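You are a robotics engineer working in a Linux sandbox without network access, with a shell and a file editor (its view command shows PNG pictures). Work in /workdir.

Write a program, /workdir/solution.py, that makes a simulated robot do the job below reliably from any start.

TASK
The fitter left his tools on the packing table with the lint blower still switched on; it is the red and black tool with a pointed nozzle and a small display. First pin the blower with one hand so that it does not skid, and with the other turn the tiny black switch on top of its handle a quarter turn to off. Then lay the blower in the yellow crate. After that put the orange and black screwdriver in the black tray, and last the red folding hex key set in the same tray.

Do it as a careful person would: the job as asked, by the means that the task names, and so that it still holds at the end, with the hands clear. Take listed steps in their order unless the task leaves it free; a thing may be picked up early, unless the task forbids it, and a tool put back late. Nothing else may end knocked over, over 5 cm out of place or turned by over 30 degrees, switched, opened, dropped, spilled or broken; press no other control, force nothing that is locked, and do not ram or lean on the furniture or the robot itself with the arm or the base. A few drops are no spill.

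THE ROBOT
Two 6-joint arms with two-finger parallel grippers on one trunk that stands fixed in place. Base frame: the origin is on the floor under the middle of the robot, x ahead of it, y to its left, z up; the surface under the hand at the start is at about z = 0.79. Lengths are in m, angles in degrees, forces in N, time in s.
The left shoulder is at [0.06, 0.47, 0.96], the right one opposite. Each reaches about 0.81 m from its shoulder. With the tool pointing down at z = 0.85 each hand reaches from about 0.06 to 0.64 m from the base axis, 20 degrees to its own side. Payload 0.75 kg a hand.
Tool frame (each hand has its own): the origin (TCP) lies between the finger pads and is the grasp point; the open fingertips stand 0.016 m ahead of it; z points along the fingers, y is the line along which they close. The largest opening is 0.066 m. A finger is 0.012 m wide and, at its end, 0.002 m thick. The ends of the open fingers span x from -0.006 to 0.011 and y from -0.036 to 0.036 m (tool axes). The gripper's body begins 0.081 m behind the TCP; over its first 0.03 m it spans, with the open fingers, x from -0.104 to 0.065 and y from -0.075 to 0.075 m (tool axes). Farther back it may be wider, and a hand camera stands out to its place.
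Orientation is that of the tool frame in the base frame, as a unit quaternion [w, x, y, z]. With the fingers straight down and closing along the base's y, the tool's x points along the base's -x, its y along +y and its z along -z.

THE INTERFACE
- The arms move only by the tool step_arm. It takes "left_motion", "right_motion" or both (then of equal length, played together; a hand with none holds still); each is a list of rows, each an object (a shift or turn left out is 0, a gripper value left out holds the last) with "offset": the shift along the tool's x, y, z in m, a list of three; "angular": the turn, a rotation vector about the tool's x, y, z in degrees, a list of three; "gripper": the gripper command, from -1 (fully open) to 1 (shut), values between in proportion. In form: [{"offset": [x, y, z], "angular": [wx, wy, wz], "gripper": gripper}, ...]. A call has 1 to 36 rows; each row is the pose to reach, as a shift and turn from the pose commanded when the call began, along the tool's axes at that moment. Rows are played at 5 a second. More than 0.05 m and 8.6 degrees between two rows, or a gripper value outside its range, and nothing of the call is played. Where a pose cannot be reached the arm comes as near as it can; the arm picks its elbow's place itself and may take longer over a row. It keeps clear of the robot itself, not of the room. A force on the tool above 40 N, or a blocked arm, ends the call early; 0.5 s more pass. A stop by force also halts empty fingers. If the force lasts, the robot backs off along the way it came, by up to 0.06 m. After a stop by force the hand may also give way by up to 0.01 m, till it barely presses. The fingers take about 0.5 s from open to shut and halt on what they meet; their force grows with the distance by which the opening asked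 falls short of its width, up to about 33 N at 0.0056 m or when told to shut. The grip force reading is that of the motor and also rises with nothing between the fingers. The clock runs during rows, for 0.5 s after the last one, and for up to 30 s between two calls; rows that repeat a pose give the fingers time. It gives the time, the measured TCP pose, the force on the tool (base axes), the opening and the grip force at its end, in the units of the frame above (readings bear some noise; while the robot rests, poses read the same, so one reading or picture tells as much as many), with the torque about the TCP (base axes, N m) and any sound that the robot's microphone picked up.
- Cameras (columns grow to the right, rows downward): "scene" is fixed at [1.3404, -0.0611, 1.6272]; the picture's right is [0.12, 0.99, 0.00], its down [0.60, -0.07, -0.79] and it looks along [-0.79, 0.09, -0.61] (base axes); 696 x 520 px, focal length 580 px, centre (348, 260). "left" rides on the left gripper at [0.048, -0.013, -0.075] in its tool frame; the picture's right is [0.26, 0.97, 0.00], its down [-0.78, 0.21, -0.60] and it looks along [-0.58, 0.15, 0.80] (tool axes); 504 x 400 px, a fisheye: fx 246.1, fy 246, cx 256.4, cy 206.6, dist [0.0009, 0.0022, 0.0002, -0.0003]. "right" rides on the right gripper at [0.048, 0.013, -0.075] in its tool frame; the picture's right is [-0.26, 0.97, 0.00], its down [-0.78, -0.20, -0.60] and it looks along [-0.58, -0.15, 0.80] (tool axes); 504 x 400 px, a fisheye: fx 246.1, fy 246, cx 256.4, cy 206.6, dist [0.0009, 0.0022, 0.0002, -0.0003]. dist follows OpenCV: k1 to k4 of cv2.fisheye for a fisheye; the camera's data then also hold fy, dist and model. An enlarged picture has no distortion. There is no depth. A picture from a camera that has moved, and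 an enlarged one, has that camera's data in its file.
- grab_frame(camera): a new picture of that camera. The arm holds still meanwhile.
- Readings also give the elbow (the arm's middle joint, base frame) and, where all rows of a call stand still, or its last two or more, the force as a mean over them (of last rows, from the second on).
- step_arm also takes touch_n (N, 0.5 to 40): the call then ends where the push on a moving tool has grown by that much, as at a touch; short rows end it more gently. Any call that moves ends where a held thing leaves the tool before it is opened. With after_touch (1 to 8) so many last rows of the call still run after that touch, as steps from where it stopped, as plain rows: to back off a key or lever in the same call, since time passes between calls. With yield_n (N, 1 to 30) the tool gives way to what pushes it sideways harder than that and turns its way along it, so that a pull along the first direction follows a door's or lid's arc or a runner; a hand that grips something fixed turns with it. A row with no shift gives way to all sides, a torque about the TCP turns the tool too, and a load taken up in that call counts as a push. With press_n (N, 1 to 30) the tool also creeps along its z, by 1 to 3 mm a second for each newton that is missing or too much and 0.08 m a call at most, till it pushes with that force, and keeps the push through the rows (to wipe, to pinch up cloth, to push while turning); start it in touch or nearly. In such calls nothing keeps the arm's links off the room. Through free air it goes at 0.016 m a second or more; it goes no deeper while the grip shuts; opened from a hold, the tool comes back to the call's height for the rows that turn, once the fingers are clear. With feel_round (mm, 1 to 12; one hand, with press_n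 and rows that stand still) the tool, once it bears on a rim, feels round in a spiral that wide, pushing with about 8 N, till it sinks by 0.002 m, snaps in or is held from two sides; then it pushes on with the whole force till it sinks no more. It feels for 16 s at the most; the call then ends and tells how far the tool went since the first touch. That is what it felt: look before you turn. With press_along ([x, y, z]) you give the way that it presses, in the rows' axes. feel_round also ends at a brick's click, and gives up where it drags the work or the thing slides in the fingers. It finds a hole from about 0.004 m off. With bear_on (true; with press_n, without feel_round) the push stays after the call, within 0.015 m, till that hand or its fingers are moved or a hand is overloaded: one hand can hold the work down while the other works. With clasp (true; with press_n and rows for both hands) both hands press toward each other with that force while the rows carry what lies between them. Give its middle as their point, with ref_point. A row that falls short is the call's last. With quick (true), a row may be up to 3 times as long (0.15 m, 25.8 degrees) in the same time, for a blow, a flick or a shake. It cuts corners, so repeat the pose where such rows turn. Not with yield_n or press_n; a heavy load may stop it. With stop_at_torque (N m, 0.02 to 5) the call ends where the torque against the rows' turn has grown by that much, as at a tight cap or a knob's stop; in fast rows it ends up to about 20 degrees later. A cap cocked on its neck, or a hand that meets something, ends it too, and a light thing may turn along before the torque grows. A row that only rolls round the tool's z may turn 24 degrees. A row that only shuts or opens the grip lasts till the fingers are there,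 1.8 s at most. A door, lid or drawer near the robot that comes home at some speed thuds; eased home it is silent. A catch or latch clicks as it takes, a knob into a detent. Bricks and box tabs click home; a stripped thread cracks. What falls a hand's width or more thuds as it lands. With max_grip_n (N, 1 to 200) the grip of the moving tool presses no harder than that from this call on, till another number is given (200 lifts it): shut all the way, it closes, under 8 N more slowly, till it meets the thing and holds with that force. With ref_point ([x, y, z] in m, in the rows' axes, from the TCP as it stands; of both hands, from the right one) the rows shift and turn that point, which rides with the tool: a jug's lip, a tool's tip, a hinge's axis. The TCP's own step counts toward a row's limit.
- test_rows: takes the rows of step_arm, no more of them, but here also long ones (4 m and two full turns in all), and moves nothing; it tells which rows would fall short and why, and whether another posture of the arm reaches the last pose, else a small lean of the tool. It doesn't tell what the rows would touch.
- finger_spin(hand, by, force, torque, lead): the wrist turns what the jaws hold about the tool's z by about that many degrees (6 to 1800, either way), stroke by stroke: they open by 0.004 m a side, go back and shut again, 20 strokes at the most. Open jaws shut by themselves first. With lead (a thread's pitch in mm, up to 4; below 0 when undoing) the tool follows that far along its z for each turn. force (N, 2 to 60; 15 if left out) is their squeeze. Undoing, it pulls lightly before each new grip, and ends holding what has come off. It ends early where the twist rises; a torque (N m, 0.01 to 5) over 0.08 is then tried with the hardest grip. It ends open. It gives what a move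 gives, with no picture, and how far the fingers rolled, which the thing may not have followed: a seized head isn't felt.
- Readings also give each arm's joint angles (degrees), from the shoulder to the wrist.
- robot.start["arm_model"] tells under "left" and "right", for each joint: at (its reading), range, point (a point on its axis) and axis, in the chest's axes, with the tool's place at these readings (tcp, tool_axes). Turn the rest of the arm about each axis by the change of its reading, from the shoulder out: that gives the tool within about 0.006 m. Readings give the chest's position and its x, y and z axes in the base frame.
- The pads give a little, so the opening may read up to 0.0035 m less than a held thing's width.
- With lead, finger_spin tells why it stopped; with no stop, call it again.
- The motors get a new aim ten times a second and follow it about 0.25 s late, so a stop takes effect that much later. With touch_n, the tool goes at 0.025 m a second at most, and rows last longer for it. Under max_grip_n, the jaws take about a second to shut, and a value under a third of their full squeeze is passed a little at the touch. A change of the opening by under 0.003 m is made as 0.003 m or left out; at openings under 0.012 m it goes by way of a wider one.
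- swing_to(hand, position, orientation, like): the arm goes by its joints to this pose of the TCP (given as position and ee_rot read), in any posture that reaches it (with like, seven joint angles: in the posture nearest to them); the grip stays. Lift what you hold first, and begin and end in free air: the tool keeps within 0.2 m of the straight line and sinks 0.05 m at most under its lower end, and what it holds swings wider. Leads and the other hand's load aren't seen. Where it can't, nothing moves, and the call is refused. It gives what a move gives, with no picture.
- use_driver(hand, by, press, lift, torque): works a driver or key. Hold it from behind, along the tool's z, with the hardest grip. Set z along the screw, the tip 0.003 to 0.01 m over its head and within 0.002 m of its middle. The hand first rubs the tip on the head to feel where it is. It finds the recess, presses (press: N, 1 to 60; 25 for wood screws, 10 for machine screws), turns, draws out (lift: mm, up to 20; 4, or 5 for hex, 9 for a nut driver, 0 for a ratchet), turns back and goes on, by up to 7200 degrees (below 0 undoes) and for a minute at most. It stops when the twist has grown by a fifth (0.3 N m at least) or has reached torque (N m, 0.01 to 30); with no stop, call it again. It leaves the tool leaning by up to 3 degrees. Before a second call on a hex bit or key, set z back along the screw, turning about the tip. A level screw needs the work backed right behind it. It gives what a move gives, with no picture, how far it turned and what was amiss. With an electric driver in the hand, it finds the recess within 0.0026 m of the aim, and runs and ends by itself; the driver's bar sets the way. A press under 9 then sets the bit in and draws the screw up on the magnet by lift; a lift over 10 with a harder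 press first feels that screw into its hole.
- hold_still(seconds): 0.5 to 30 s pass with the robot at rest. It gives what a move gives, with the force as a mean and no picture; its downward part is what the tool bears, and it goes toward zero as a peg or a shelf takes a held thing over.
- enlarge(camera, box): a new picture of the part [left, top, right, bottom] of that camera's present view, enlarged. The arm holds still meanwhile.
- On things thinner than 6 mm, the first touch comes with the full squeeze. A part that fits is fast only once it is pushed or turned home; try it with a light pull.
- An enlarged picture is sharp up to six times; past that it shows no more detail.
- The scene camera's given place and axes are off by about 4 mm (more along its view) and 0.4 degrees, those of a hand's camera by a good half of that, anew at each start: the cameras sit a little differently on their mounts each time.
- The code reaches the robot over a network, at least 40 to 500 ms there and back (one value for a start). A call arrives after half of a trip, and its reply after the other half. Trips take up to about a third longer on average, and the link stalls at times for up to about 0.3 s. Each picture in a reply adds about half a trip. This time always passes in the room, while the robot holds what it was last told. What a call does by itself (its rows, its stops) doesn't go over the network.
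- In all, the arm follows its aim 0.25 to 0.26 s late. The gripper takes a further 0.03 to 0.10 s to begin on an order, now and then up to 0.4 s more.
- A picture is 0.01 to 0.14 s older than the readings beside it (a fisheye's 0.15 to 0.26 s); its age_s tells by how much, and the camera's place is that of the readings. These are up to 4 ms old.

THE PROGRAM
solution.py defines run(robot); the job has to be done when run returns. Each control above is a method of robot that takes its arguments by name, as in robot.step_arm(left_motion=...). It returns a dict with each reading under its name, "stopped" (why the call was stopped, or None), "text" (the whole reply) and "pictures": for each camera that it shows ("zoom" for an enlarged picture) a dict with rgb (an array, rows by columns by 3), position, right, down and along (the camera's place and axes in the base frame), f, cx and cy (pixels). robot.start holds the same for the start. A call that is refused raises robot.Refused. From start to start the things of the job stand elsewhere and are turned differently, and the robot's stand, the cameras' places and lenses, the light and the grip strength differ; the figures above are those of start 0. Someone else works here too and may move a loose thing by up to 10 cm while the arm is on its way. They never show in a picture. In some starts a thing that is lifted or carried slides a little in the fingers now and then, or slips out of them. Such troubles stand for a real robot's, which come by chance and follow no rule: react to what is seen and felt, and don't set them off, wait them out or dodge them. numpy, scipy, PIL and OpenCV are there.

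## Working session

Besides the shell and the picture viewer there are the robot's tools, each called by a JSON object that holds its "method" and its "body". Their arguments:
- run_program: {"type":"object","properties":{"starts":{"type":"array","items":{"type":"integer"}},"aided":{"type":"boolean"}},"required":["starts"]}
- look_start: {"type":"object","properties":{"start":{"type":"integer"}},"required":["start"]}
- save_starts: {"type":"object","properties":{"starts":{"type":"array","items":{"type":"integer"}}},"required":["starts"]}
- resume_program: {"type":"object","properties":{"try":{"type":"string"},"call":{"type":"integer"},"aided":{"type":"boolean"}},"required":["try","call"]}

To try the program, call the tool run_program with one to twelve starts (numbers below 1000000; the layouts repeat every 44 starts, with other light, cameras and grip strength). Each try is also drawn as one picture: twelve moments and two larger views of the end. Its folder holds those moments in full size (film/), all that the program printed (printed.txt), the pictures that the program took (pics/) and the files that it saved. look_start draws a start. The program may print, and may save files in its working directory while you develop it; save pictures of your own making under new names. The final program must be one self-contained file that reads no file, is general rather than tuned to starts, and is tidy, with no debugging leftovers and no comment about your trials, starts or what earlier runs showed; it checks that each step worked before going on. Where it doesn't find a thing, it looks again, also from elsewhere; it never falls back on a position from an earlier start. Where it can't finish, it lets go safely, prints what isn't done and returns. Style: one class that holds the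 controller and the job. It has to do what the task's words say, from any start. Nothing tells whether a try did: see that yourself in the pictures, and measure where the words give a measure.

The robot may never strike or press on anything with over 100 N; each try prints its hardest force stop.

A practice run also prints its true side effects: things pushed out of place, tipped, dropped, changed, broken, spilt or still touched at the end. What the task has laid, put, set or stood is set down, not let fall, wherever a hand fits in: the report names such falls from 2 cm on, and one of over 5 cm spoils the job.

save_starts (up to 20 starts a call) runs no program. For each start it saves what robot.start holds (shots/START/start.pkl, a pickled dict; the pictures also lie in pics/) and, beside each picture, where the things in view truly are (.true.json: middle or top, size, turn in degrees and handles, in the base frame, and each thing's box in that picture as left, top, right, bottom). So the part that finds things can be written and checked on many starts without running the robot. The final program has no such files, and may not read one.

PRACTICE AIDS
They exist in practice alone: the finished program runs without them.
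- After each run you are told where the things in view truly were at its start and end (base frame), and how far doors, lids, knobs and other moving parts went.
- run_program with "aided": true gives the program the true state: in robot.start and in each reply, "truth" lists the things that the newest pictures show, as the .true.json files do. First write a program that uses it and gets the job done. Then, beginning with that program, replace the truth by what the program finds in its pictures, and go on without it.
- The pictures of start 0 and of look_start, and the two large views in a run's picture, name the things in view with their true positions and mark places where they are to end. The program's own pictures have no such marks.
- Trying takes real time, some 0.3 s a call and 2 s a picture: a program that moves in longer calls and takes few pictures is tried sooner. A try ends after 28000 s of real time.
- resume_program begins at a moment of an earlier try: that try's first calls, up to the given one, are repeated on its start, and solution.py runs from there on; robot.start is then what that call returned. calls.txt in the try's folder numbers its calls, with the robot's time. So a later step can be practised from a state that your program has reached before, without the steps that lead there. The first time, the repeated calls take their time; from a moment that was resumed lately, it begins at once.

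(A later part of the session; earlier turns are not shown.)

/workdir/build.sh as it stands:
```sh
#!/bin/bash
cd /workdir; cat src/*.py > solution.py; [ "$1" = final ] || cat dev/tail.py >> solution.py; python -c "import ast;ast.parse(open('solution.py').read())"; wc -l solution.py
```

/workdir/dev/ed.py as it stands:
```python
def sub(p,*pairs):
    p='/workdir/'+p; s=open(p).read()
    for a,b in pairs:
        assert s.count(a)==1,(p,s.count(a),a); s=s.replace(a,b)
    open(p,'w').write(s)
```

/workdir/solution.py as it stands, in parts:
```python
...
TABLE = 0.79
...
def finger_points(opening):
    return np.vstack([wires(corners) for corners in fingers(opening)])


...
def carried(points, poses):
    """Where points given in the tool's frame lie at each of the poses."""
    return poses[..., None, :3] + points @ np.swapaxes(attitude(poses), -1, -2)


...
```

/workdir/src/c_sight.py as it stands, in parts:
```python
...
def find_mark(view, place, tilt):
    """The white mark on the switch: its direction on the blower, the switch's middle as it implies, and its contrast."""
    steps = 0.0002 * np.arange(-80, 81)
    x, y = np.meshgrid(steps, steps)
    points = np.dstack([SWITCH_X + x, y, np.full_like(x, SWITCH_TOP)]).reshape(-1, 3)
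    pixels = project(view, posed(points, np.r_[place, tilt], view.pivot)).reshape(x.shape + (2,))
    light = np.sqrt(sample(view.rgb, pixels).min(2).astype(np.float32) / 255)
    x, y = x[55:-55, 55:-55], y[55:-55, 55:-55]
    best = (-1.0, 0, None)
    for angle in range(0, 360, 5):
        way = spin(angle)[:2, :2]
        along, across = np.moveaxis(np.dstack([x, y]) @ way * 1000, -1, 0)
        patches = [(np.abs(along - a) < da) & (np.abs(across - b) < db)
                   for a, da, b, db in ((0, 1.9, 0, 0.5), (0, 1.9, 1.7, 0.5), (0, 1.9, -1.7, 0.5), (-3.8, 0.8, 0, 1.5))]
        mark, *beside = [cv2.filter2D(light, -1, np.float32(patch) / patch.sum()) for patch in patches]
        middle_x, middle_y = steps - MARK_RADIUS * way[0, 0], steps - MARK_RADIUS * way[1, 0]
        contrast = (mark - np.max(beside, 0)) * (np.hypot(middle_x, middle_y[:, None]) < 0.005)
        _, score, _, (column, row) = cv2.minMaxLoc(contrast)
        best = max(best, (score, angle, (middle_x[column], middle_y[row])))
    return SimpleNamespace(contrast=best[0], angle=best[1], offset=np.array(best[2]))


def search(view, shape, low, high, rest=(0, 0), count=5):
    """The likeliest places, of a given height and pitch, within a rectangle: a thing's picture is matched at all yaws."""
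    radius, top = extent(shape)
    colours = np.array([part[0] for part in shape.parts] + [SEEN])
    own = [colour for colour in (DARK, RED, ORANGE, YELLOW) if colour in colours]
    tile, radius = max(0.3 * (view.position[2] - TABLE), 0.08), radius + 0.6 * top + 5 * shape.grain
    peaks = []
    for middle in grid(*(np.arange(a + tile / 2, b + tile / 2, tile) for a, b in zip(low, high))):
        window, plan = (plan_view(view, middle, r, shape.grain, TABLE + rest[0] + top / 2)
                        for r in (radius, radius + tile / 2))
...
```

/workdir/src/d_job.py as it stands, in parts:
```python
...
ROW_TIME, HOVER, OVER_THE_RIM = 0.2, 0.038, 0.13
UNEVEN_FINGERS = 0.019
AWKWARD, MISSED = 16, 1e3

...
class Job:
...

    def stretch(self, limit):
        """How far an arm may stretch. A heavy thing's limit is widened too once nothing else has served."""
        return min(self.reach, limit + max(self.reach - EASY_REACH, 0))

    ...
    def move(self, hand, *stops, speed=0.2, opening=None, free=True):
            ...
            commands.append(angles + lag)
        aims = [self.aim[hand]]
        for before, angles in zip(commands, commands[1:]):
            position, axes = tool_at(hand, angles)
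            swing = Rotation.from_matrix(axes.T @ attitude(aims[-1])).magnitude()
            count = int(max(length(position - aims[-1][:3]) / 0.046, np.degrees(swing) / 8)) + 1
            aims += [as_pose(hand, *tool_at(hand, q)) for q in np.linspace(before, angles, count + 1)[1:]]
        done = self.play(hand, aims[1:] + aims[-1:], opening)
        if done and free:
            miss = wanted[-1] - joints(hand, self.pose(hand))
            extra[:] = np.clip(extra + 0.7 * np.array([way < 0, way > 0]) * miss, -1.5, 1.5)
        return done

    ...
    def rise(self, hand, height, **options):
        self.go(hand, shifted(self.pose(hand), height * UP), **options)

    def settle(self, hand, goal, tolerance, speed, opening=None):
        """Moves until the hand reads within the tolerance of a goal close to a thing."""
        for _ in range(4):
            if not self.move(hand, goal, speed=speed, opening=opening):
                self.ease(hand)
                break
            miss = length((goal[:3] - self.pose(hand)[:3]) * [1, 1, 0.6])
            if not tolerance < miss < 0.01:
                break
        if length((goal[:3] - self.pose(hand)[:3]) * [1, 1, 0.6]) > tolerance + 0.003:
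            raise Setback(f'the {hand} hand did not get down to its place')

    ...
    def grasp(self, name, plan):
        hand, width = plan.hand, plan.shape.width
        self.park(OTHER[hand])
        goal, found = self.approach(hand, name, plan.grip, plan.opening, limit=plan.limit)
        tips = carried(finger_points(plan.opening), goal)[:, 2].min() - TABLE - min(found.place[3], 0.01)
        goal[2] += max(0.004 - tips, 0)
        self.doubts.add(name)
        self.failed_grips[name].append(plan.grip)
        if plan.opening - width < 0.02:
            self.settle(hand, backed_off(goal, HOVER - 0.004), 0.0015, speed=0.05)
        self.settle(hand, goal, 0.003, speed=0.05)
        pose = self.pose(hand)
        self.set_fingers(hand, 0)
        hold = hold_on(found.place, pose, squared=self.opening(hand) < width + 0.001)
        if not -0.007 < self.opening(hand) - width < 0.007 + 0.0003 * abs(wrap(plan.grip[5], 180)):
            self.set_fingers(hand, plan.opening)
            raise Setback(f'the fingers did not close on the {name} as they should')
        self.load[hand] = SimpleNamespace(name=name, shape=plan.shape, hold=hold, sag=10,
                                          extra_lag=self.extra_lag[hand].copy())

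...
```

{"method": "run_program", "body": {"starts": [44,45,46,47,48,49,50,51,52,53,54,55], "aided": true}}

```text
start 44: the program ran to its end; ended at 288 s after 145 calls; force stops 0; side effects: none; picture: runs/025_start44/film.png
truly, at the start (base frame, m): lint blower middle [0.411, 0.072, 0.807], turned -46.0 degrees; lint blower switch middle [0.354, 0.131, 0.835], turned to 90.0 degrees (shut 0.0, open 90.0); steamed yarn crate top [0.491, 0.564, 0.794], turned -160.0 degrees; cross screwdriver middle [0.264, -0.153, 0.805], turned -117.0 degrees; condensate tray top [0.573, -0.315, 0.794], turned -72.0 degrees; hex key set middle [0.599, -0.054, 0.804], turned -30.0 degrees
truly, at the end (base frame, m): lint blower middle [0.478, 0.549, 0.811], turned 21.0 degrees; lint blower switch middle [0.401, 0.52, 0.839], turned to 0.0 degrees (shut 0.0, open 90.0); steamed yarn crate top [0.492, 0.564, 0.794], turned -160.0 degrees; cross screwdriver middle [0.544, -0.324, 0.809], turned 124.0 degrees; condensate tray top [0.574, -0.315, 0.794], turned -72.0 degrees; hex key set middle [0.588, -0.274, 0.808], turned -56.0 degrees
truly, parts that move: lint blower switch turns from 0 (shut) to 90 (open) degrees: 90 at the start, -0 to 90 on the way, 0 at the end
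Done.
t288

start 45: the program ran to its end; ended at 258 s after 127 calls; force stops 0; side effects: none; picture: runs/025_start45/film.png
truly, at the start (base frame, m): lint blower middle [0.464, 0.063, 0.807], turned -31.0 degrees; lint blower switch middle [0.393, 0.105, 0.835], turned to 90.0 degrees (shut 0.0, open 90.0); steamed yarn crate top [0.515, 0.399, 0.794], turned -88.0 degrees; cross screwdriver middle [0.343, -0.519, 0.805], turned 103.0 degrees; condensate tray top [0.511, -0.538, 0.794], turned -89.0 degrees; hex key set middle [0.685, -0.243, 0.804], turned -138.0 degrees; condensate tray middle [0.511, -0.538, 0.82], turned -89.0 degrees; wax ring middle [0.65, -0.087, 0.798], turned -90.0 degrees
truly, at the end (base frame, m): lint blower middle [0.531, 0.378, 0.811], turned -89.0 degrees; lint blower switch middle [0.53, 0.46, 0.839], turned to 0.0 degrees (shut 0.0, open 90.0); steamed yarn crate top [0.515, 0.399, 0.794], turned -88.0 degrees; cross screwdriver middle [0.544, -0.535, 0.809], turned 76.0 degrees; condensate tray top [0.511, -0.538, 0.794], turned -89.0 degrees; hex key set middle [0.487, -0.49, 0.808], turned -88.0 degrees
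truly, parts that move: lint blower switch turns from 0 (shut) to 90 (open) degrees: 90 at the start, -0 to 90 on the way, 0 at the end
Done.
t258

start 46: the program ran to its end; ended at 263 s after 131 calls; force stops 0; side effects: none; picture: runs/025_start46/film.png
truly, at the start (base frame, m): lint blower middle [0.468, -0.015, 0.807], turned -34.0 degrees; lint blower switch middle [0.4, 0.031, 0.835], turned to 90.0 degrees (shut 0.0, open 90.0); steamed yarn crate top [0.495, 0.423, 0.794], turned 170.0 degrees; cross screwdriver middle [0.3, -0.221, 0.805], turned 31.0 degrees; condensate tray top [0.405, -0.51, 0.794], turned 63.0 degrees; hex key set middle [0.58, -0.177, 0.804], turned 135.0 degrees; condensate tray middle [0.405, -0.51, 0.82], turned 63.0 degrees
truly, at the end (base frame, m): lint blower middle [0.521, 0.455, 0.811], turned 6.0 degrees; lint blower switch middle [0.439, 0.447, 0.839], turned to 0.0 degrees (shut 0.0, open 90.0); steamed yarn crate top [0.495, 0.423, 0.794], turned 170.0 degrees; cross screwdriver middle [0.432, -0.519, 0.809], turned 49.0 degrees; condensate tray top [0.407, -0.51, 0.794], turned 63.0 degrees; hex key set middle [0.399, -0.465, 0.808], turned 48.0 degrees
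truly, parts that move: lint blower switch turns from 0 (shut) to 90 (open) degrees: 90 at the start, -0 to 90 on the way, 0 at the end
Done.
t263

start 47: the program ran to its end; ended at 356 s after 195 calls; force stops 0; side effects: none; picture: runs/025_start47/film.png
truly, at the start (base frame, m): lint blower middle [0.45, -0.08, 0.807], turned -23.0 degrees; lint blower switch middle [0.373, -0.048, 0.835], turned to 90.0 degrees (shut 0.0, open 90.0); steamed yarn crate top [0.521, 0.268, 0.794], turned -55.0 degrees; cross screwdriver middle [0.33, -0.533, 0.805], turned -118.0 degrees; condensate tray top [0.584, -0.572, 0.794], turned -30.0 degrees; hex key set middle [0.603, -0.307, 0.804], turned 29.0 degrees; steamed yarn crate middle [0.521, 0.268, 0.84], turned -55.0 degrees; condensate tray middle [0.584, -0.572, 0.82], turned -30.0 degrees
truly, at the end (base frame, m): lint blower middle [0.559, 0.264, 0.811], turned -39.0 degrees; lint blower switch middle [0.495, 0.316, 0.839], turned to 0.1 degrees (shut 0.0, open 90.0); steamed yarn crate top [0.521, 0.268, 0.794], turned -55.0 degrees; cross screwdriver middle [0.573, -0.597, 0.809], turned -38.0 degrees; condensate tray top [0.585, -0.572, 0.794], turned -30.0 degrees; hex key set middle [0.631, -0.568, 0.808], turned -30.0 degrees; steamed yarn crate middle [0.521, 0.268, 0.84], turned -55.0 degrees
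truly, parts that move: lint blower switch turns from 0 (shut) to 90 (open) degrees: 90 at the start, 0 to 90 on the way, 0.1 at the end
Trying again: the blower slipped out of the left hand.
Trying again: the blower is somewhere else now.
Trying again: the screwdriver slipped out of the right hand.
Done.
t356

start 48: the program ran to its end; ended at 219 s after 129 calls; force stops 0; side effects: none; picture: runs/025_start48/film.png
truly, at the start (base frame, m): lint blower middle [0.419, -0.025, 0.807], turned -103.0 degrees; lint blower switch middle [0.437, 0.056, 0.835], turned to 90.0 degrees (shut 0.0, open 90.0); steamed yarn crate top [0.45, 0.311, 0.794], turned -174.0 degrees; cross screwdriver middle [0.316, -0.302, 0.805], turned -54.0 degrees; condensate tray top [0.463, -0.53, 0.794], turned -173.0 degrees; hex key set middle [0.485, -0.312, 0.804], turned 31.0 degrees; steamed yarn crate middle [0.45, 0.311, 0.84], turned -174.0 degrees
truly, at the end (base frame, m): lint blower middle [0.456, 0.286, 0.811], turned -159.0 degrees; lint blower switch middle [0.533, 0.315, 0.839], turned to 0.0 degrees (shut 0.0, open 90.0); steamed yarn crate top [0.45, 0.311, 0.794], turned -174.0 degrees; cross screwdriver middle [0.47, -0.562, 0.809], turned -158.0 degrees; condensate tray top [0.463, -0.53, 0.794], turned -173.0 degrees; hex key set middle [0.428, -0.516, 0.808], turned 23.0 degrees; steamed yarn crate middle [0.45, 0.311, 0.84], turned -174.0 degrees
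truly, parts that move: lint blower switch turns from 0 (shut) to 90 (open) degrees: 90 at the start, -0 to 90 on the way, 0 at the end
Done.
t219

start 49: the program ran to its end; ended at 260 s after 145 calls; force stops 0; side effects: none; picture: runs/025_start49/film.png
truly, at the start (base frame, m): lint blower middle [0.433, 0.069, 0.807], turned -141.0 degrees; lint blower switch middle [0.497, 0.12, 0.835], turned to 90.0 degrees (shut 0.0, open 90.0); steamed yarn crate top [0.435, 0.529, 0.794], turned -57.0 degrees; cross screwdriver middle [0.324, -0.294, 0.805], turned -125.0 degrees; condensate tray top [0.591, -0.357, 0.794], turned 19.0 degrees; hex key set middle [0.632, -0.078, 0.804], turned 57.0 degrees
truly, at the end (base frame, m): lint blower middle [0.456, 0.521, 0.811], turned 122.0 degrees; lint blower switch middle [0.5, 0.451, 0.839], turned to 0.0 degrees (shut 0.0, open 90.0); steamed yarn crate top [0.435, 0.529, 0.794], turned -57.0 degrees; cross screwdriver middle [0.581, -0.327, 0.809], turned -177.0 degrees; condensate tray top [0.591, -0.36, 0.794], turned 19.0 degrees; hex key set middle [0.567, -0.389, 0.808], turned 3.0 degrees
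truly, parts that move: lint blower switch turns from 0 (shut) to 90 (open) degrees: 90 at the start, -0 to 90 on the way, 0 at the end
Done.
t259

start 50: the program ran to its end; ended at 340 s after 186 calls; force stops 0; side effects: none; picture: runs/025_start50/film.png
truly, at the start (base frame, m): lint blower middle [0.431, -0.232, 0.807], turned -86.0 degrees; lint blower switch middle [0.425, -0.15, 0.835], turned to 90.0 degrees (shut 0.0, open 90.0); steamed yarn crate top [0.447, 0.3, 0.794], turned -37.0 degrees; cross screwdriver middle [0.275, -0.34, 0.805], turned 118.0 degrees; condensate tray top [0.526, -0.561, 0.794], turned -4.0 degrees; hex key set middle [0.573, -0.296, 0.804], turned 65.0 degrees; steamed yarn crate middle [0.447, 0.3, 0.84], turned -37.0 degrees
truly, at the end (base frame, m): lint blower middle [0.472, 0.295, 0.811], turned -38.0 degrees; lint blower switch middle [0.406, 0.346, 0.839], turned to 0.0 degrees (shut 0.0, open 90.0); steamed yarn crate top [0.446, 0.299, 0.794], turned -37.0 degrees; cross screwdriver middle [0.526, -0.595, 0.809], turned -19.0 degrees; condensate tray top [0.527, -0.561, 0.794], turned -4.0 degrees; hex key set middle [0.577, -0.55, 0.808], turned -5.0 degrees; steamed yarn crate middle [0.446, 0.299, 0.84], turned -37.0 degrees
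truly, parts that move: lint blower switch turns from 0 (shut) to 90 (open) degrees: 90 at the start, -0 to 90 on the way, 0 at the end
Trying again: the blower is somewhere else now.
Trying again: the right hand did not get down to its place.
Trying again: the hex key set slipped out of the right hand.
Done.
t340

start 51: the program ran to its end; ended at 292 s after 134 calls; force stops 0; side effects: none; picture: runs/025_start51/film.png
truly, at the start (base frame, m): lint blower middle [0.412, -0.029, 0.807], turned -54.0 degrees; lint blower switch middle [0.363, 0.037, 0.835], turned to 90.0 degrees (shut 0.0, open 90.0); steamed yarn crate top [0.495, 0.4, 0.794], turned 151.0 degrees; cross screwdriver middle [0.309, -0.4, 0.805], turned 92.0 degrees; condensate tray top [0.579, -0.542, 0.794], turned 46.0 degrees; hex key set middle [0.573, -0.252, 0.804], turned 165.0 degrees; steamed yarn crate middle [0.495, 0.4, 0.84], turned 151.0 degrees
truly, at the end (base frame, m): lint blower middle [0.523, 0.399, 0.811], turned -30.0 degrees; lint blower switch middle [0.452, 0.44, 0.839], turned to 0.0 degrees (shut 0.0, open 90.0); steamed yarn crate top [0.495, 0.4, 0.794], turned 151.0 degrees; cross screwdriver middle [0.556, -0.518, 0.809], turned 61.0 degrees; condensate tray top [0.581, -0.542, 0.794], turned 46.0 degrees; hex key set middle [0.622, -0.532, 0.808], turned 61.0 degrees
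truly, parts that move: lint blower switch turns from 0 (shut) to 90 (open) degrees: 90 at the start, -0 to 90 on the way, 0 at the end
Trying again: the blower is somewhere else now.
Done.
t292

start 52: the program ran to its end; ended at 282 s after 163 calls; force stops 0; side effects: none; picture: runs/025_start52/film.png
truly, at the start (base frame, m): lint blower middle [0.428, -0.241, 0.807], turned -82.0 degrees; lint blower switch middle [0.417, -0.16, 0.835], turned to 90.0 degrees (shut 0.0, open 90.0); steamed yarn crate top [0.469, 0.281, 0.794], turned 148.0 degrees; cross screwdriver middle [0.306, -0.539, 0.805], turned 113.0 degrees; condensate tray top [0.527, -0.575, 0.794], turned -89.0 degrees; hex key set middle [0.623, -0.281, 0.804], turned -114.0 degrees; steamed yarn crate middle [0.469, 0.281, 0.84], turned 148.0 degrees
truly, at the end (base frame, m): lint blower middle [0.496, 0.28, 0.811], turned -32.0 degrees; lint blower switch middle [0.426, 0.324, 0.839], turned to 0.0 degrees (shut 0.0, open 90.0); steamed yarn crate top [0.469, 0.281, 0.794], turned 148.0 degrees; cross screwdriver middle [0.5, -0.58, 0.809], turned 108.0 degrees; condensate tray top [0.527, -0.575, 0.794], turned -89.0 degrees; hex key set middle [0.564, -0.541, 0.808], turned 109.0 degrees; steamed yarn crate middle [0.469, 0.281, 0.84], turned 148.0 degrees
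truly, parts that move: lint blower switch turns from 0 (shut) to 90 (open) degrees: 90 at the start, 0 to 90 on the way, 0 at the end
Trying again: the blower is somewhere else now.
Done.
t282

start 53: the program ran to its end; ended at 299 s after 148 calls; force stops 0; side effects: none; picture: runs/025_start53/film.png
truly, at the start (base frame, m): lint blower middle [0.513, 0.071, 0.807], turned -94.0 degrees; lint blower switch middle [0.519, 0.154, 0.835], turned to 90.0 degrees (shut 0.0, open 90.0); steamed yarn crate top [0.403, 0.515, 0.794], turned -89.0 degrees; cross screwdriver middle [0.364, -0.103, 0.805], turned -86.0 degrees; condensate tray top [0.493, -0.448, 0.794], turned -174.0 degrees; hex key set middle [0.675, -0.184, 0.804], turned -162.0 degrees; condensate tray middle [0.493, -0.448, 0.82], turned -174.0 degrees
truly, at the end (base frame, m): lint blower middle [0.426, 0.502, 0.811], turned -74.0 degrees; lint blower switch middle [0.404, 0.581, 0.839], turned to 0.0 degrees (shut 0.0, open 90.0); steamed yarn crate top [0.403, 0.515, 0.794], turned -89.0 degrees; cross screwdriver middle [0.497, -0.475, 0.809], turned -158.0 degrees; condensate tray top [0.493, -0.446, 0.794], turned -174.0 degrees; hex key set middle [0.461, -0.411, 0.808], turned -158.0 degrees
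truly, parts that move: lint blower switch turns from 0 (shut) to 90 (open) degrees: 90 at the start, -0 to 90 on the way, 0 at the end
Done.
t299

start 54: the program ran to its end; ended at 340 s after 175 calls; force stops 0; side effects: none; picture: runs/025_start54/film.png
truly, at the start (base frame, m): lint blower middle [0.426, 0.173, 0.807], turned -27.0 degrees; lint blower switch middle [0.353, 0.21, 0.835], turned to 90.0 degrees (shut 0.0, open 90.0); steamed yarn crate top [0.443, 0.584, 0.794], turned 112.0 degrees; cross screwdriver middle [0.366, -0.097, 0.805], turned 87.0 degrees; condensate tray top [0.599, -0.33, 0.794], turned -27.0 degrees; hex key set middle [0.445, -0.092, 0.804], turned 63.0 degrees
truly, at the end (base frame, m): lint blower middle [0.463, 0.569, 0.811], turned -69.0 degrees; lint blower switch middle [0.433, 0.646, 0.839], turned to 0.0 degrees (shut 0.0, open 90.0); steamed yarn crate top [0.443, 0.584, 0.794], turned 112.0 degrees; cross screwdriver middle [0.619, -0.295, 0.809], turned -12.0 degrees; condensate tray top [0.601, -0.329, 0.794], turned -27.0 degrees; hex key set middle [0.627, -0.354, 0.808], turned -27.0 degrees
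truly, parts that move: lint blower switch turns from 0 (shut) to 90 (open) degrees: 90 at the start, -0 to 90 on the way, 0 at the end
Trying again: the screwdriver is somewhere else now.
Done.
t340

start 55: the program ran to its end; ended at 354 s after 197 calls; force stops 2, the hardest at 51 N; side effects: none; picture: runs/025_start55/film.png
truly, at the start (base frame, m): lint blower middle [0.509, -0.157, 0.807], turned -116.0 degrees; lint blower switch middle [0.544, -0.083, 0.835], turned to 90.0 degrees (shut 0.0, open 90.0); steamed yarn crate top [0.381, 0.302, 0.794], turned 80.0 degrees; cross screwdriver middle [0.279, -0.517, 0.805], turned -106.0 degrees; condensate tray top [0.593, -0.466, 0.794], turned 69.0 degrees; hex key set middle [0.661, -0.228, 0.804], turned 160.0 degrees; steamed yarn crate middle [0.381, 0.302, 0.84], turned 80.0 degrees; condensate tray middle [0.593, -0.466, 0.82], turned 69.0 degrees
truly, at the end (base frame, m): lint blower middle [0.403, 0.277, 0.811], turned -85.0 degrees; lint blower switch middle [0.397, 0.359, 0.839], turned to 0.0 degrees (shut 0.0, open 90.0); steamed yarn crate top [0.381, 0.302, 0.794], turned 80.0 degrees; cross screwdriver middle [0.568, -0.454, 0.809], turned 83.0 degrees; condensate tray top [0.598, -0.466, 0.794], turned 69.0 degrees; hex key set middle [0.635, -0.444, 0.808], turned 84.0 degrees; steamed yarn crate middle [0.381, 0.302, 0.84], turned 80.0 degrees
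truly, parts that move: lint blower switch turns from 0 (shut) to 90 (open) degrees: 90 at the start, 0 to 90 on the way, 0 at the end
Trying again: the right hand was held up.
Trying again: the right hand was held up.
Done.
t354
```

```bash
cd /workdir && grep -n -B7 -A6 'STOP the force\|held up' runs/025_start55/log.txt | cut -c1-210 | head -60; echo ------; grep -n -B12 -A3 'did not get down' runs/025_start50/log.txt | cut -c1-210
```

```text
104-106 t188.1 stow/pick/grasp/approach/travel/move R 15 [306 -452 899][-7 2 72] F[1 1 6] Tz-0.02 w55.9/0  err[0.1 -0.6 0.6]
105-   recognise #107 screwdriver [283.9 -510.6 252.2 -10.0] tilt[1.0 0.5] m1.00 v0.86 err[4.9 6.4 -1.8]
106-108 t190.4 stow/pick/grasp/approach/go/move R 6 [302 -454 839][-6 3 72] F[1 0 6] Tz0.01 w55.9/0  err[-0.1 0.4 0.4]
107-   recognise #109 screwdriver [282.0 -509.7 252.3 -9.9] tilt[0.8 0.8] m1.00 v0.87 err[3.0 7.3 -1.7]
108-   recognise #111 screwdriver [282.1 -509.5 252.3 -9.6] tilt[0.8 0.8] m1.00 v0.87 err[3.1 7.5 -1.7]
109-112 t194.5 stow/pick/grasp/settle/move R 7 [301 -456 806][-6 2 72] F[-5 2 30] Tz-0.06 w54.3/0  err[2.2 1.1 4.2]
110-113 t196.0 stow/pick/grasp/settle/move R 4 [301 -456 806][-6 2 72] F[-3 4 38] Tz-0.29 w54.0/0  err[2.3 1.0 3.9]
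111:114 t197.3 stow/pick/grasp/settle/move R 4 [300 -456 806][-6 2 72] F[-7 1 6] Tz0.10 w55.1/0 STOP the force on the tool passed its limit at 40  stops so far: 1, the hardest at 40 N err[1.7 1.4 4.6]
112:!! the right hand was held up
113-115 t200.4 recover/withdraw/rise/go/move R 12 [302 -456 961][-6 1 72] F[1 -1 -9] Tz0.04 w55.9/0  stops so far: 1, the hardest at 40 N err[1.2 -0.6 1.2]
114-116 t201.3 recover/withdraw/swing R 0 [302 -456 961][-6 1 72] F[0 0 4] Tz-0.03 w55.9/0  stops so far: 1, the hardest at 40 N
115-117 t205.2 stow/locate/<genexpr>/look_at/travel/move R 16 [328 -516 984][3 14 -10] F[-12 3 -5] Tz0.03 w65.7/0  stops so far: 1, the hardest at 40 N err[1.8 1.4 -6.2]
116-   recognise #118 screwdriver [282.9 -516.3 252.1 -11.6] tilt[-0.7 -1.1] m1.00 v1.00 err[3.9 0.7 -1.9]
117-   recognise #119 screwdriver [284.2 -518.2 252.2 -12.3] tilt[-0.2 -0.7] m1.00 v1.00 err[5.2 -1.2 -1.8]
118-   plan_transfer right screwdriver 7.5 [-55 0 21][0 0 0]
119-120 t211.4 stow/pick/grasp/approach/travel/move R 19 [302 -467 895][-0 -0 -108] F[12 1 -1] Tz0.03 w55.9/0  stops so far: 1, the hardest at 40 N err[0.8 -0.7 -1.8]
120-   recognise #121 screwdriver [278.3 -518.8 252.5 -11.1] tilt[-1.6 0.6] m0.90 v1.00 err[-0.7 -1.8 -1.5]
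121-122 t213.8 stow/pick/grasp/approach/go/move R 7 [295 -465 837][-2 1 -107] F[2 0 7] Tz0.02 w55.9/0  stops so far: 1, the hardest at 40 N err[-0.4 0.4 -1.0]
122-   recognise #123 screwdriver [276.2 -522.8 252.3 -9.1] tilt[1.3 0.9] m0.96 v1.00 err[-2.8 -5.8 -1.7]
123-   recognise #125 screwdriver [276.0 -522.7 252.3 -8.9] tilt[1.2 0.6] m0.94 v1.00 err[-3.0 -5.7 -1.7]
124-126 t217.9 stow/pick/grasp/settle/move R 7 [295 -470 806][1 0 -107] F[-2 2 33] Tz0.09 w54.0/0  stops so far: 1, the hardest at 40 N err[2.4 0.0 3.6]
125:127 t219.4 stow/pick/grasp/settle/move R 4 [294 -470 807][1 0 -107] F[-4 1 6] Tz-0.03 w54.7/0 STOP the force on the tool passed its limit at 51  stops so far: 2, the hardest at 51 N err[1.7 0.4 4.1]
126:!! the right hand was held up
127-128 t222.5 recover/withdraw/rise/go/move R 12 [297 -471 962][1 2 -107] F[1 1 -10] Tz-0.04 w52.8/0  stops so far: 2, the hardest at 51 N err[2.1 -0.8 1.9]
128-129 t223.4 recover/withdraw/swing R 0 [296 -471 961][1 2 -107] F[-4 -2 -0] Tz0.01 w52.8/0  stops so far: 2, the hardest at 51 N
129-130 t227.5 stow/locate/<genexpr>/look_at/travel/move R 17 [323 -535 988][3 14 -14] F[-11 4 -5] Tz-0.05 w65.7/0  stops so far: 2, the hardest at 51 N err[0.8 -1.1 -2.3]
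130-   recognise #131 screwdriver [280.6 -519.2 252.1 -11.6] tilt[-0.3 -1.7] m1.00 v1.00 err[1.6 -2.2 -1.9]
131-   recognise #132 screwdriver [283.5 -519.0 252.1 -12.4] tilt[-0.3 -0.9] m0.99 v1.00 err[4.5 -2.0 -1.9]
132-   plan_transfer right screwdriver 8.4 [-55 0 21][0 0 12]
------
24-   plan_switch 1000.0 
25-   plan_transfer left blower 1000.0 
26-   plan_transfer right blower 2.8 [-15 0 22][0 8 180]
27-21 t38.7 switch_off/arrange/pick/grasp/approach/travel/move R 7 [513 -198 911][7 1 100] F[-21 -11 -3] Tz-0.03 w65.9/0  err[-0.1 -2.0 -1.9]
28-   recognise #22 blower [514.1 -197.3 279.4 1.7] tilt[-2.0 -1.6] m0.98 v0.84 err[-1.9 2.7 -0.6]
29-   recognise #22 hex key set [576.0 -298.2 66.1 1.4] tilt[0.2 -0.1] m0.90 v0.35 err[1.0 -2.2 -0.9]
30-23 t41.4 switch_off/arrange/pick/grasp/approach/go/move R 8 [511 -187 852][6 -1 99] F[6 2 6] Tz0.02 w65.9/0  err[-0.1 -1.0 0.6]
31-   recognise #24 blower [513.1 -198.5 279.6 2.0] tilt[-1.3 -2.1] m0.97 v0.81 err[-2.9 1.5 -0.4]
32-   recognise #26 blower [513.1 -198.6 279.6 2.1] tilt[-1.4 -2.1] m0.97 v0.81 err[-2.9 1.4 -0.4]
33-27 t44.9 switch_off/arrange/pick/grasp/settle/move R 5 [512 -187 850][6 -1 100] F[21 14 -3] Tz0.02 w65.9/0  err[1.5 0.2 1.5]
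34-28 t46.3 switch_off/arrange/pick/grasp/settle/move R 4 [510 -187 850][6 -1 99] F[21 12 -3] Tz0.10 w65.9/0  err[-0.5 0.6 0.8]
35-29 t48.5 switch_off/arrange/pick/grasp/settle/move R 8 [518 -182 838][7 -3 99] F[-12 -9 19] Tz-0.13 w65.9/0  err[7.5 1.5 22.6]
36:!! the right hand did not get down to its place
37-30 t51.5 recover/withdraw/rise/go/move R 12 [517 -182 960][7 -4 100] F[-3 -2 -9] Tz-0.01 w65.9/0  err[-1.1 0.2 -0.0]
38-31 t55.0 switch_off/locate/<genexpr>/look_at/travel/move R 14 [472 -223 989][7 -11 31] F[18 11 3] Tz0.02 w65.9/0  err[-0.3 0.3 -1.1]
39-   recognise #32 blower [521.6 -192.2 279.5 4.4] tilt[-1.4 -1.1] m0.94 v0.96 err[-0.4 5.8 -1.5]
```

```bash
cd /workdir/dev && cat > g1.py <<'EOF'
import glob,re,sys
import numpy as np
rows=[]
for d in sorted(glob.glob('/workdir/runs/0[12]*')):
    n=int(d.split('/')[-1][:3])
    if n<12: continue
    try: T=open(d+'/log.txt').read().split('\n')
    except: continue
    last=None;prev=''
    for l in T:
        m=re.search(r'recognise #\d+ (blower|screwdriver|hex key set) \[(\S+) (\S+) (\S+) (\S+)\]',l)
        if m and not prev.count('recognise #'+l.split('#')[1].split()[0]+' '): last=(m.group(1),float(m.group(4).rstrip('SIDE')) if 0 else float(m.group(5)))
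        m=re.search(r'settle/move (\w) (\d+) \[(\S+) (\S+) (\S+)\].* F\[(\S+) (\S+) (\S+)\].* err\[(\S+) (\S+) (\S+)\]',l)
        if m and ('grasp/settle' in l or 'pick/settle' in l) and float(m.group(5))<830 and int(m.group(2))>4:
            rows.append((d.split('/')[-1],last[0],last[1],float(m.group(5)),float(m.group(8)),float(m.group(11)),np.hypot(float(m.group(9)),float(m.group(10)))))
        prev=l
print(len(rows))
for name in ('blower','screwdriver','hex key set'):
    R=np.array([r[2:] for r in rows if r[1]==name])
    print(name,len(R),'h',np.percentile(R[:,0],[0,5,50,95,100]).round(1),'Fz',np.percentile(R[:,2],[0,5,50,90,95,100]).round(0),'ez',np.percentile(R[:,3],[0,5,50,90,95,100]).round(1))
for r in rows:
    if r[4]>=14 or r[5]>2.8: print(r[0],r[1][:5],'h%.1f z%.0f F%.0f ez%.1f exy%.1f'%r[2:])
EOF
python g1.py
```

```text
317
blower 128 h [-8.9 -4.2  0.4  4.7  5.9] Fz [-7.  1.  4.  6.  6.  8.] ez [-6.2 -2.3  0.   1.6  2.1  4.5]
screwdriver 82 h [-9.6 -3.2  0.6  4.1  7.4] Fz [-6.  4.  7.  8. 10. 33.] ez [-3.8 -1.3  0.   2.1  4.   7.9]
hex key set 107 h [-7.5 -4.  -0.1  3.9  7. ] Fz [-4.  2.  4.  6.  6.  8.] ez [-3.2 -1.8  0.3  1.2  1.6  4.4]
012_start13 blowe h1.8 z819 F4 ez4.5 exy4.5
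013_start29 blowe h2.6 z819 F3 ez3.5 exy1.1
015_start24 screw h2.1 z818 F5 ez3.7 exy2.9
015_start40 screw h-3.2 z817 F9 ez7.5 exy1.5
015_start40 screw h-2.1 z815 F9 ez4.9 exy0.2
015_start40 screw h-3.1 z817 F8 ez7.9 exy1.6
015_start43 blowe h0.8 z816 F3 ez3.7 exy3.1
021_start1 blowe h3.8 z819 F6 ez3.5 exy2.6
021_start1 blowe h3.2 z818 F6 ez3.0 exy3.7
021_start1 blowe h3.2 z819 F-6 ez3.5 exy0.8
025_start55 screw h-9.6 z806 F30 ez4.2 exy2.5
025_start55 screw h-8.9 z806 F33 ez3.6 exy2.4
025_start55 screw h-9.0 z806 F31 ez4.0 exy1.5
025_start55 hex k h-7.5 z809 F8 ez4.4 exy1.3
```

```bash
cd /workdir && sed -n 132,175p runs/025_start55/log.txt | cut -c1-190 | sed 's/stops so far.*N//' ; grep -c . runs/025_start55/log.txt; grep 'recognise' runs/025_start55/log.txt | head -12 | cut -c1-150; grep -n -A3 -B1 'z817\|817\]' runs/015_start40/log.txt | cut -c1-190 | head -30
```

```text
   plan_transfer right screwdriver 8.4 [-55 0 21][0 0 12]
133 t233.0 stow/pick/grasp/approach/travel/move R 16 [300 -468 896][0 -0 -96] F[12 -1 0] Tz0.01 w55.9/0   err[-0.0 -1.8 -0.9]
   recognise #134 screwdriver [279.6 -519.5 252.3 -10.8] tilt[-1.5 0.6] m0.91 v1.00 err[0.6 -2.5 -1.7]
135 t235.5 stow/pick/grasp/approach/go/move R 7 [296 -465 837][-1 0 -96] F[1 0 7] Tz-0.06 w55.9/0   err[-0.9 1.2 -1.4]
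   recognise #136 screwdriver [277.1 -523.0 252.0 -9.1] tilt[1.0 0.0] m0.96 v1.00 err[-1.9 -6.0 -2.0]
   recognise #138 screwdriver [276.9 -523.0 252.0 -9.0] tilt[1.0 -0.2] m0.95 v1.00 err[-2.1 -6.0 -2.0]
139 t239.6 stow/pick/grasp/settle/move R 7 [295 -471 806][1 -0 -96] F[-5 0 31] Tz0.08 w54.0/0   err[1.4 -0.5 4.0]
140 t240.9 stow/pick/grasp/set_fingers R 2 [299 -472 806][1 -1 -96] F[1 0 17] Tz0.02 w35.3/31  
141 t243.2 stow/pick/move R 8 [298 -473 851][1 -1 -96] F[1 -0 -12] Tz-0.06 w35.3/31   err[-1.1 -1.3 0.0]
   review_hold #142 sag10 hold[-55 0 25][-0 0 16] truetilt 6
143 t253.5 stow/carry/travel/move R 33 [564 -513 936][-1 1 99] F[-22 2 -5] Tz0.02 w35.3/31   err[0.8 -1.5 -4.9]
   review_hold #144 sag10 hold[-55 0 22][0 -1 16] truetilt 4
   recognise #145 tray [594.8 -460.8 67.3 -10.9] tilt[0.1 -0.8] m0.97 v0.55 err[1.8 5.2 -1.7]
146 t258.4 stow/carry/travel/move R 5 [558 -502 931][1 0 98] F[24 -3 1] Tz0.06 w35.0/30   err[1.4 0.7 -3.6]
147 t261.5 stow/set_down/go/move R 12 [557 -502 829][1 0 98] F[2 0 5] Tz-0.05 w35.0/30   err[-0.4 0.5 2.5]
148 t263.8 stow/set_down/move R 8 [560 -503 810][1 -1 98] F[-3 0 14] Tz-0.01 w35.0/30   err[2.6 -0.6 9.0]
149 t265.5 stow/set_down/set_fingers R 2 [559 -503 810][1 -1 98] F[-7 0 0] Tz-0.04 w44.8/0  
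150 t268.4 stow/set_down/rise/go/move R 11 [558 -504 922][1 -1 98] F[-1 0 -9] Tz0.00 w44.8/0   err[-1.7 -0.8 2.1]
151 t269.7 stow/set_down/set_fingers R 2 [558 -506 923][0 -1 98] F[12 -1 -3] Tz0.06 w66.1/0  
   recognise #152 screwdriver [569.9 -449.2 82.2 -0.1] tilt[0.5 -0.8] m0.89 v1.00 err[1.9 4.8 -0.8]
   recognise #152 tray [598.0 -460.7 67.3 -10.9] tilt[0.3 -1.5] m0.94 v0.64 err[1.0 5.3 -1.7]
   recognise #153 tray [598.5 -460.6 67.3 -10.8] tilt[0.3 -1.3] m0.93 v0.64 err[1.5 5.4 -1.7]
   recognise #153 screwdriver [571.7 -446.9 81.9 1.6] tilt[-0.7 -0.0] m0.96 v1.00 err[3.7 7.1 -1.1]
154 t275.0 stow/locate/<genexpr>/look_at/travel/move R 17 [507 -293 990][15 -38 22] F[14 5 1] Tz0.00 w66.1/0   err[1.9 -1.7 0.1]
   recognise #155 hex key set [676.9 -217.4 157.9 -0.7] tilt[-0.6 -0.7] m0.93 v1.00 err[15.9 10.6 -2.1]
   recognise #156 hex key set [678.0 -215.3 157.7 -0.5] tilt[-1.1 -0.7] m0.93 v1.00 err[17.0 12.7 -2.3]
   recognise #156 tray [603.1 -459.9 67.2 -9.1] tilt[0.6 -2.1] m0.97 v0.58 err[6.1 6.1 -1.8]
   plan_transfer right hex key set 16.7 [0 0 22][-6 29 192]
   plan_transfer left hex key set 1000.0 
   plan_transfer right hex key set 7.6 [0 0 22][-6 29 192]
157 t282.1 stow/arrange/pick/grasp/approach/travel/move R 10 [611 -205 907][-4 -34 -11] F[-17 -12 -1] Tz0.21 w60.0/0   err[-0.5 3.5 -2.8]
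   recognise #158 hex key set [671.2 -225.2 159.1 -0.8] tilt[0.4 0.6] m0.98 v1.00 err[10.2 2.8 -0.9]
   recognise #158 tray [604.0 -466.9 68.3 -7.1] tilt[1.4 -1.1] m0.98 v0.30 err[7.0 -0.9 -0.7]
159 t284.7 stow/arrange/pick/grasp/approach/go/move R 7 [648 -222 847][-3 -30 -9] F[-22 -10 1] Tz0.14 w60.0/0   err[-1.0 0.3 -2.4]
   recognise #160 hex key set [670.1 -226.6 159.1 -2.2] tilt[0.6 -0.1] m0.95 v1.00 err[9.1 1.4 -0.9]
   recognise #162 hex key set [670.0 -226.6 159.1 -2.3] tilt[0.7 -0.2] m0.95 v1.00 err[9.0 1.4 -0.9]
163 t289.0 stow/arrange/pick/grasp/settle/move R 8 [670 -227 811][-4 -30 -9] F[-24 -12 2] Tz0.13 w60.0/0   err[0.2 -0.4 0.7]
164 t290.3 stow/arrange/pick/grasp/set_fingers R 2 [670 -228 811][-4 -30 -9] F[-21 -11 2] Tz0.08 w35.7/31  
165 t292.6 stow/arrange/pick/move R 8 [670 -228 854][-4 -31 -9] F[11 6 -9] Tz0.04 w35.7/32   err[-0.7 -0.6 -2.7]
   review_hold #166 sag10 hold[0 0 25][-1 30 -178] truetilt 1
167 t298.0 stow/arrange/put_aside/carry/travel/move R 12 [477 -220 854][-7 -28 -13] F[1 -0 4] Tz-0.17 w35.7/30   err[-2.7 -0.2 -2.8]
   review_hold #168 sag10 hold[0 0 24][-1 29 -178] truetilt 1
169 t302.0 stow/arrange/put_aside/carry/travel/move R 6 [478 -218 844][-6 -28 -13] F[-1 1 3] Tz-0.07 w35.7/31   err[-1.7 1.9 -2.8]
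170 t303.5 stow/arrange/put_aside/set_down/go/move R 4 [482 -220 834][-7 -28 -13] F[2 3 4] Tz-0.23 w35.7/31   err[1.6 -0.5 -0.3]
206
   recognise #8 crate [379.4 304.8 82.7 -1.8] tilt[-1.2 1.8] m1.00 v0.32 err[-1.6 2.8 2.7]
   recognise #9 crate [378.8 305.2 82.6 -1.8] tilt[-1.2 1.7] m1.00 v0.32 err[-2.2 3.2 2.6]
   recognise #12 blower [520.2 -149.3 242.7 -0.3] tilt[0.8 0.5] m0.96 v0.93 err[11.2 7.7 -1.3]
   recognise #13 blower [520.2 -149.7 242.8 -0.6] tilt[1.0 0.5] m0.97 v0.93 err[11.2 7.3 -1.2]
   recognise #15 blower [514.5 -146.0 243.0 -3.8] tilt[0.3 0.1] m0.99 v0.85 err[5.5 11.0 -1.0]
   recognise #17 blower [512.6 -146.6 242.8 -4.5] tilt[0.5 -0.6] m0.98 v0.82 err[3.6 10.4 -1.2]
   recognise #19 blower [512.6 -146.6 242.7 -4.2] tilt[0.5 -0.6] m0.98 v0.82 err[3.6 10.4 -1.3]
   recognise #35 blower [303.6 -76.0 270.2 -3.4] tilt[0.2 -0.2] m0.98 v0.73 err[-1.4 16.0 -1.8]
   recognise #37 blower [311.8 -79.9 270.2 -2.8] tilt[-0.8 -0.0] m0.89 v1.00 err[6.8 12.1 -1.8]
   recognise #39 blower [309.9 -81.0 270.2 -3.7] tilt[-0.6 -0.3] m0.87 v1.00 err[4.9 11.0 -1.8]
   recognise #41 blower [309.9 -81.0 270.2 -3.9] tilt[-0.5 -0.2] m0.87 v1.00 err[4.9 11.0 -1.8]
   recognise #46 blower [308.9 -81.5 270.1 -3.8] tilt[-0.8 0.0] m0.87 v0.57 err[3.9 10.5 -1.9]
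116-   recognise #115 screwdriver [289.1 -437.8 13.3 -3.2] tilt[-0.9 -0.7] m0.87 v1.00 err[-3.9 -0.8 3.3]
117:116 t206.0 stow/pick/settle/move R 7 [234 -450 817][1 -6 13] F[2 -2 9] Tz-0.11 w55.9/0  right hand out of reach, approached as far as the arm can: row 5 (row 5: the arm would meet the ro
118-!! the right hand was held up
119-117 t209.5 recover/withdraw/rise/go/move R 14 [233 -451 963][1 -6 13] F[7 -2 -2] Tz0.00 w55.9/0  err[-1.2 -0.4 3.2]
120-118 t210.3 recover/withdraw/swing R 0 [233 -451 963][1 -6 13] F[3 0 5] Tz-0.04 w55.9/0 
--
148-   recognise #147 screwdriver [289.1 -438.7 13.3 -3.1] tilt[-0.1 -0.7] m0.87 v1.00 err[-3.9 -1.7 3.3]
149:148 t244.2 stow/pick/settle/move R 8 [235 -453 817][2 -6 13] F[2 0 8] Tz0.00 w55.9/0  right hand out of reach, approached as far as the arm can: row 6 (row 6: the arm would meet the robo
150-!! the right hand was held up
151-149 t247.7 recover/withdraw/rise/go/move R 14 [234 -453 961][1 -7 13] F[6 2 -2] Tz0.03 w55.9/0  err[-0.5 -0.5 1.0]
152-150 t248.5 recover/withdraw/swing R 0 [234 -453 961][1 -7 13] F[2 0 3] Tz-0.01 w55.9/0 
```

```bash
cd /workdir/dev && cat > g2.py <<'EOF'
import glob,re,collections
import numpy as np
C=collections.defaultdict(list)
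for d in sorted(glob.glob('/workdir/runs/0[12]*')):
    if int(d.split('/')[-1][:3])<12: continue
    try: T=open(d+'/log.txt').read().split('\n')
    except: continue
    for l in T:
        m=re.search(r'(\w+)/move (\w) (\d+) \[(\S+) (\S+) (\S+)\].* F\[(\S+) (\S+) (\S+)\]',l)
        if m and 'STOP' not in l: C[m.group(1)].append(float(m.group(9)))
for k,v in C.items():
    v=np.array(v); print(k,len(v),np.percentile(v,[0,50,95,99,100]).round(),(v>18).sum())
EOF
python g2.py; cat ed.py
```

```text
travel 1831 [-16.  -3.   6.   7.   8.] 0
go 1498 [-15.   0.   6.   7.   9.] 0
settle 758 [-10.   4.   7.  13.  38.] 7
pin 74 [2. 5. 7. 8. 8.] 0
set_down 270 [-10.  11.  18.  22.  26.] 12
pick 104 [-16. -12.  -9.  -6.  -4.] 0
let_go 7 [-1.  0. -0. -0.  0.] 0
def sub(p,*pairs):
    p='/workdir/'+p; s=open(p).read()
    for a,b in pairs:
        assert s.count(a)==1,(p,s.count(a),a); s=s.replace(a,b)
    open(p,'w').write(s)
```

```bash
cd /workdir/dev && cp -r ../src src_v4 && python - <<'EOF'
from ed import sub
sub('src/d_job.py',
("UNEVEN_FINGERS = 0.019\n","UNEVEN_FINGERS, BEARING_FORCE = 0.019, 15\n"),
("""    def stretch(self, limit):
""","""    def bears(self, hand):
        \"\"\"Whether the hand rests on something.\"\"\"
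        return self.now[hand + '_force'][2] > BEARING_FORCE

    def stretch(self, limit):
"""),
("        if done and free:\n","        if done and free and not self.bears(hand):\n"),
("            if not tolerance < miss < 0.01:\n","            if self.bears(hand) or not tolerance < miss < 0.01:\n"),
("""        tips = carried(finger_points(plan.opening), goal)[:, 2].min() - TABLE - min(found.place[3], 0.01)
""","""        tips = carried(finger_points(plan.opening), goal)[:, 2].min() - TABLE - np.clip(found.place[3], -0.003, 0.01)
"""),
("""        self.settle(hand, goal, 0.003, speed=0.05)
        pose = self.pose(hand)
""","""        self.settle(hand, goal, 0.003, speed=0.05)
        if self.bears(hand):
            self.rise(hand, 0.002, speed=0.03, free=False)
        pose = self.pose(hand)
"""),
("""    \"\"\"A held thing's points in the tool's frame.\"\"\"""" if 0 else "class Job:\n","class Job:\n    \"\"\"The controller of both arms, what it knows of the table, and the job.\"\"\"\n\n"),
)
sub('src/c_sight.py',
('''"""The white mark on the switch: its direction on the blower, the switch's middle as it implies, and its contrast."""''',
 '''"""The white mark on the switch: its direction on the blower, the switch's middle that it implies, its contrast."""'''),
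('''"""The likeliest places, of a given height and pitch, within a rectangle: a thing's picture is matched at all yaws."""''',
 '''"""The likeliest places of a given height and pitch in a rectangle, by matching a thing's looks at all yaws."""'''),
)
EOF
cd .. && ./build.sh final && awk 'length>120{print FILENAME": "FNR": "length}' solution.py; python - <<'EOF'
import ast,re,collections
s=open('/workdir/solution.py').read(); t=ast.parse(s)
names=collections.Counter(re.findall(r'[A-Za-z_]\w*',s))
defs=set()
for n in ast.walk(t):
    if isinstance(n,(ast.FunctionDef,ast.ClassDef)): defs.add(n.name)
    if isinstance(n,ast.Name) and isinstance(n.ctx,ast.Store): defs.add(n.id)
    if isinstance(n,ast.Attribute) and isinstance(n.ctx,ast.Store): defs.add(n.attr)
    if isinstance(n,ast.alias): defs.add(n.asname or n.name)
print('once:',[d for d in defs if names[d]==1])
for f in ast.walk(t):
    if isinstance(f,ast.FunctionDef):
        loads={n.id for n in ast.walk(f) if isinstance(n,ast.Name) and isinstance(n.ctx,ast.Load)}
        st={n.id for n in ast.walk(f) if isinstance(n,ast.Name) and isinstance(n.ctx,ast.Store)}|{a.arg for a in f.args.args}
        u=st-loads-{'_','self'}
        if u: print(f.name,u)
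EOF
grep -n '#' solution.py | grep -v '# -----'; grep -n -i 'truth\|open(\|trial\|start ' solution.py
```

```text
1356 solution.py
once: ['__init__']
```

```bash
cd /workdir && ./build.sh
```

```text
1422 solution.py
```

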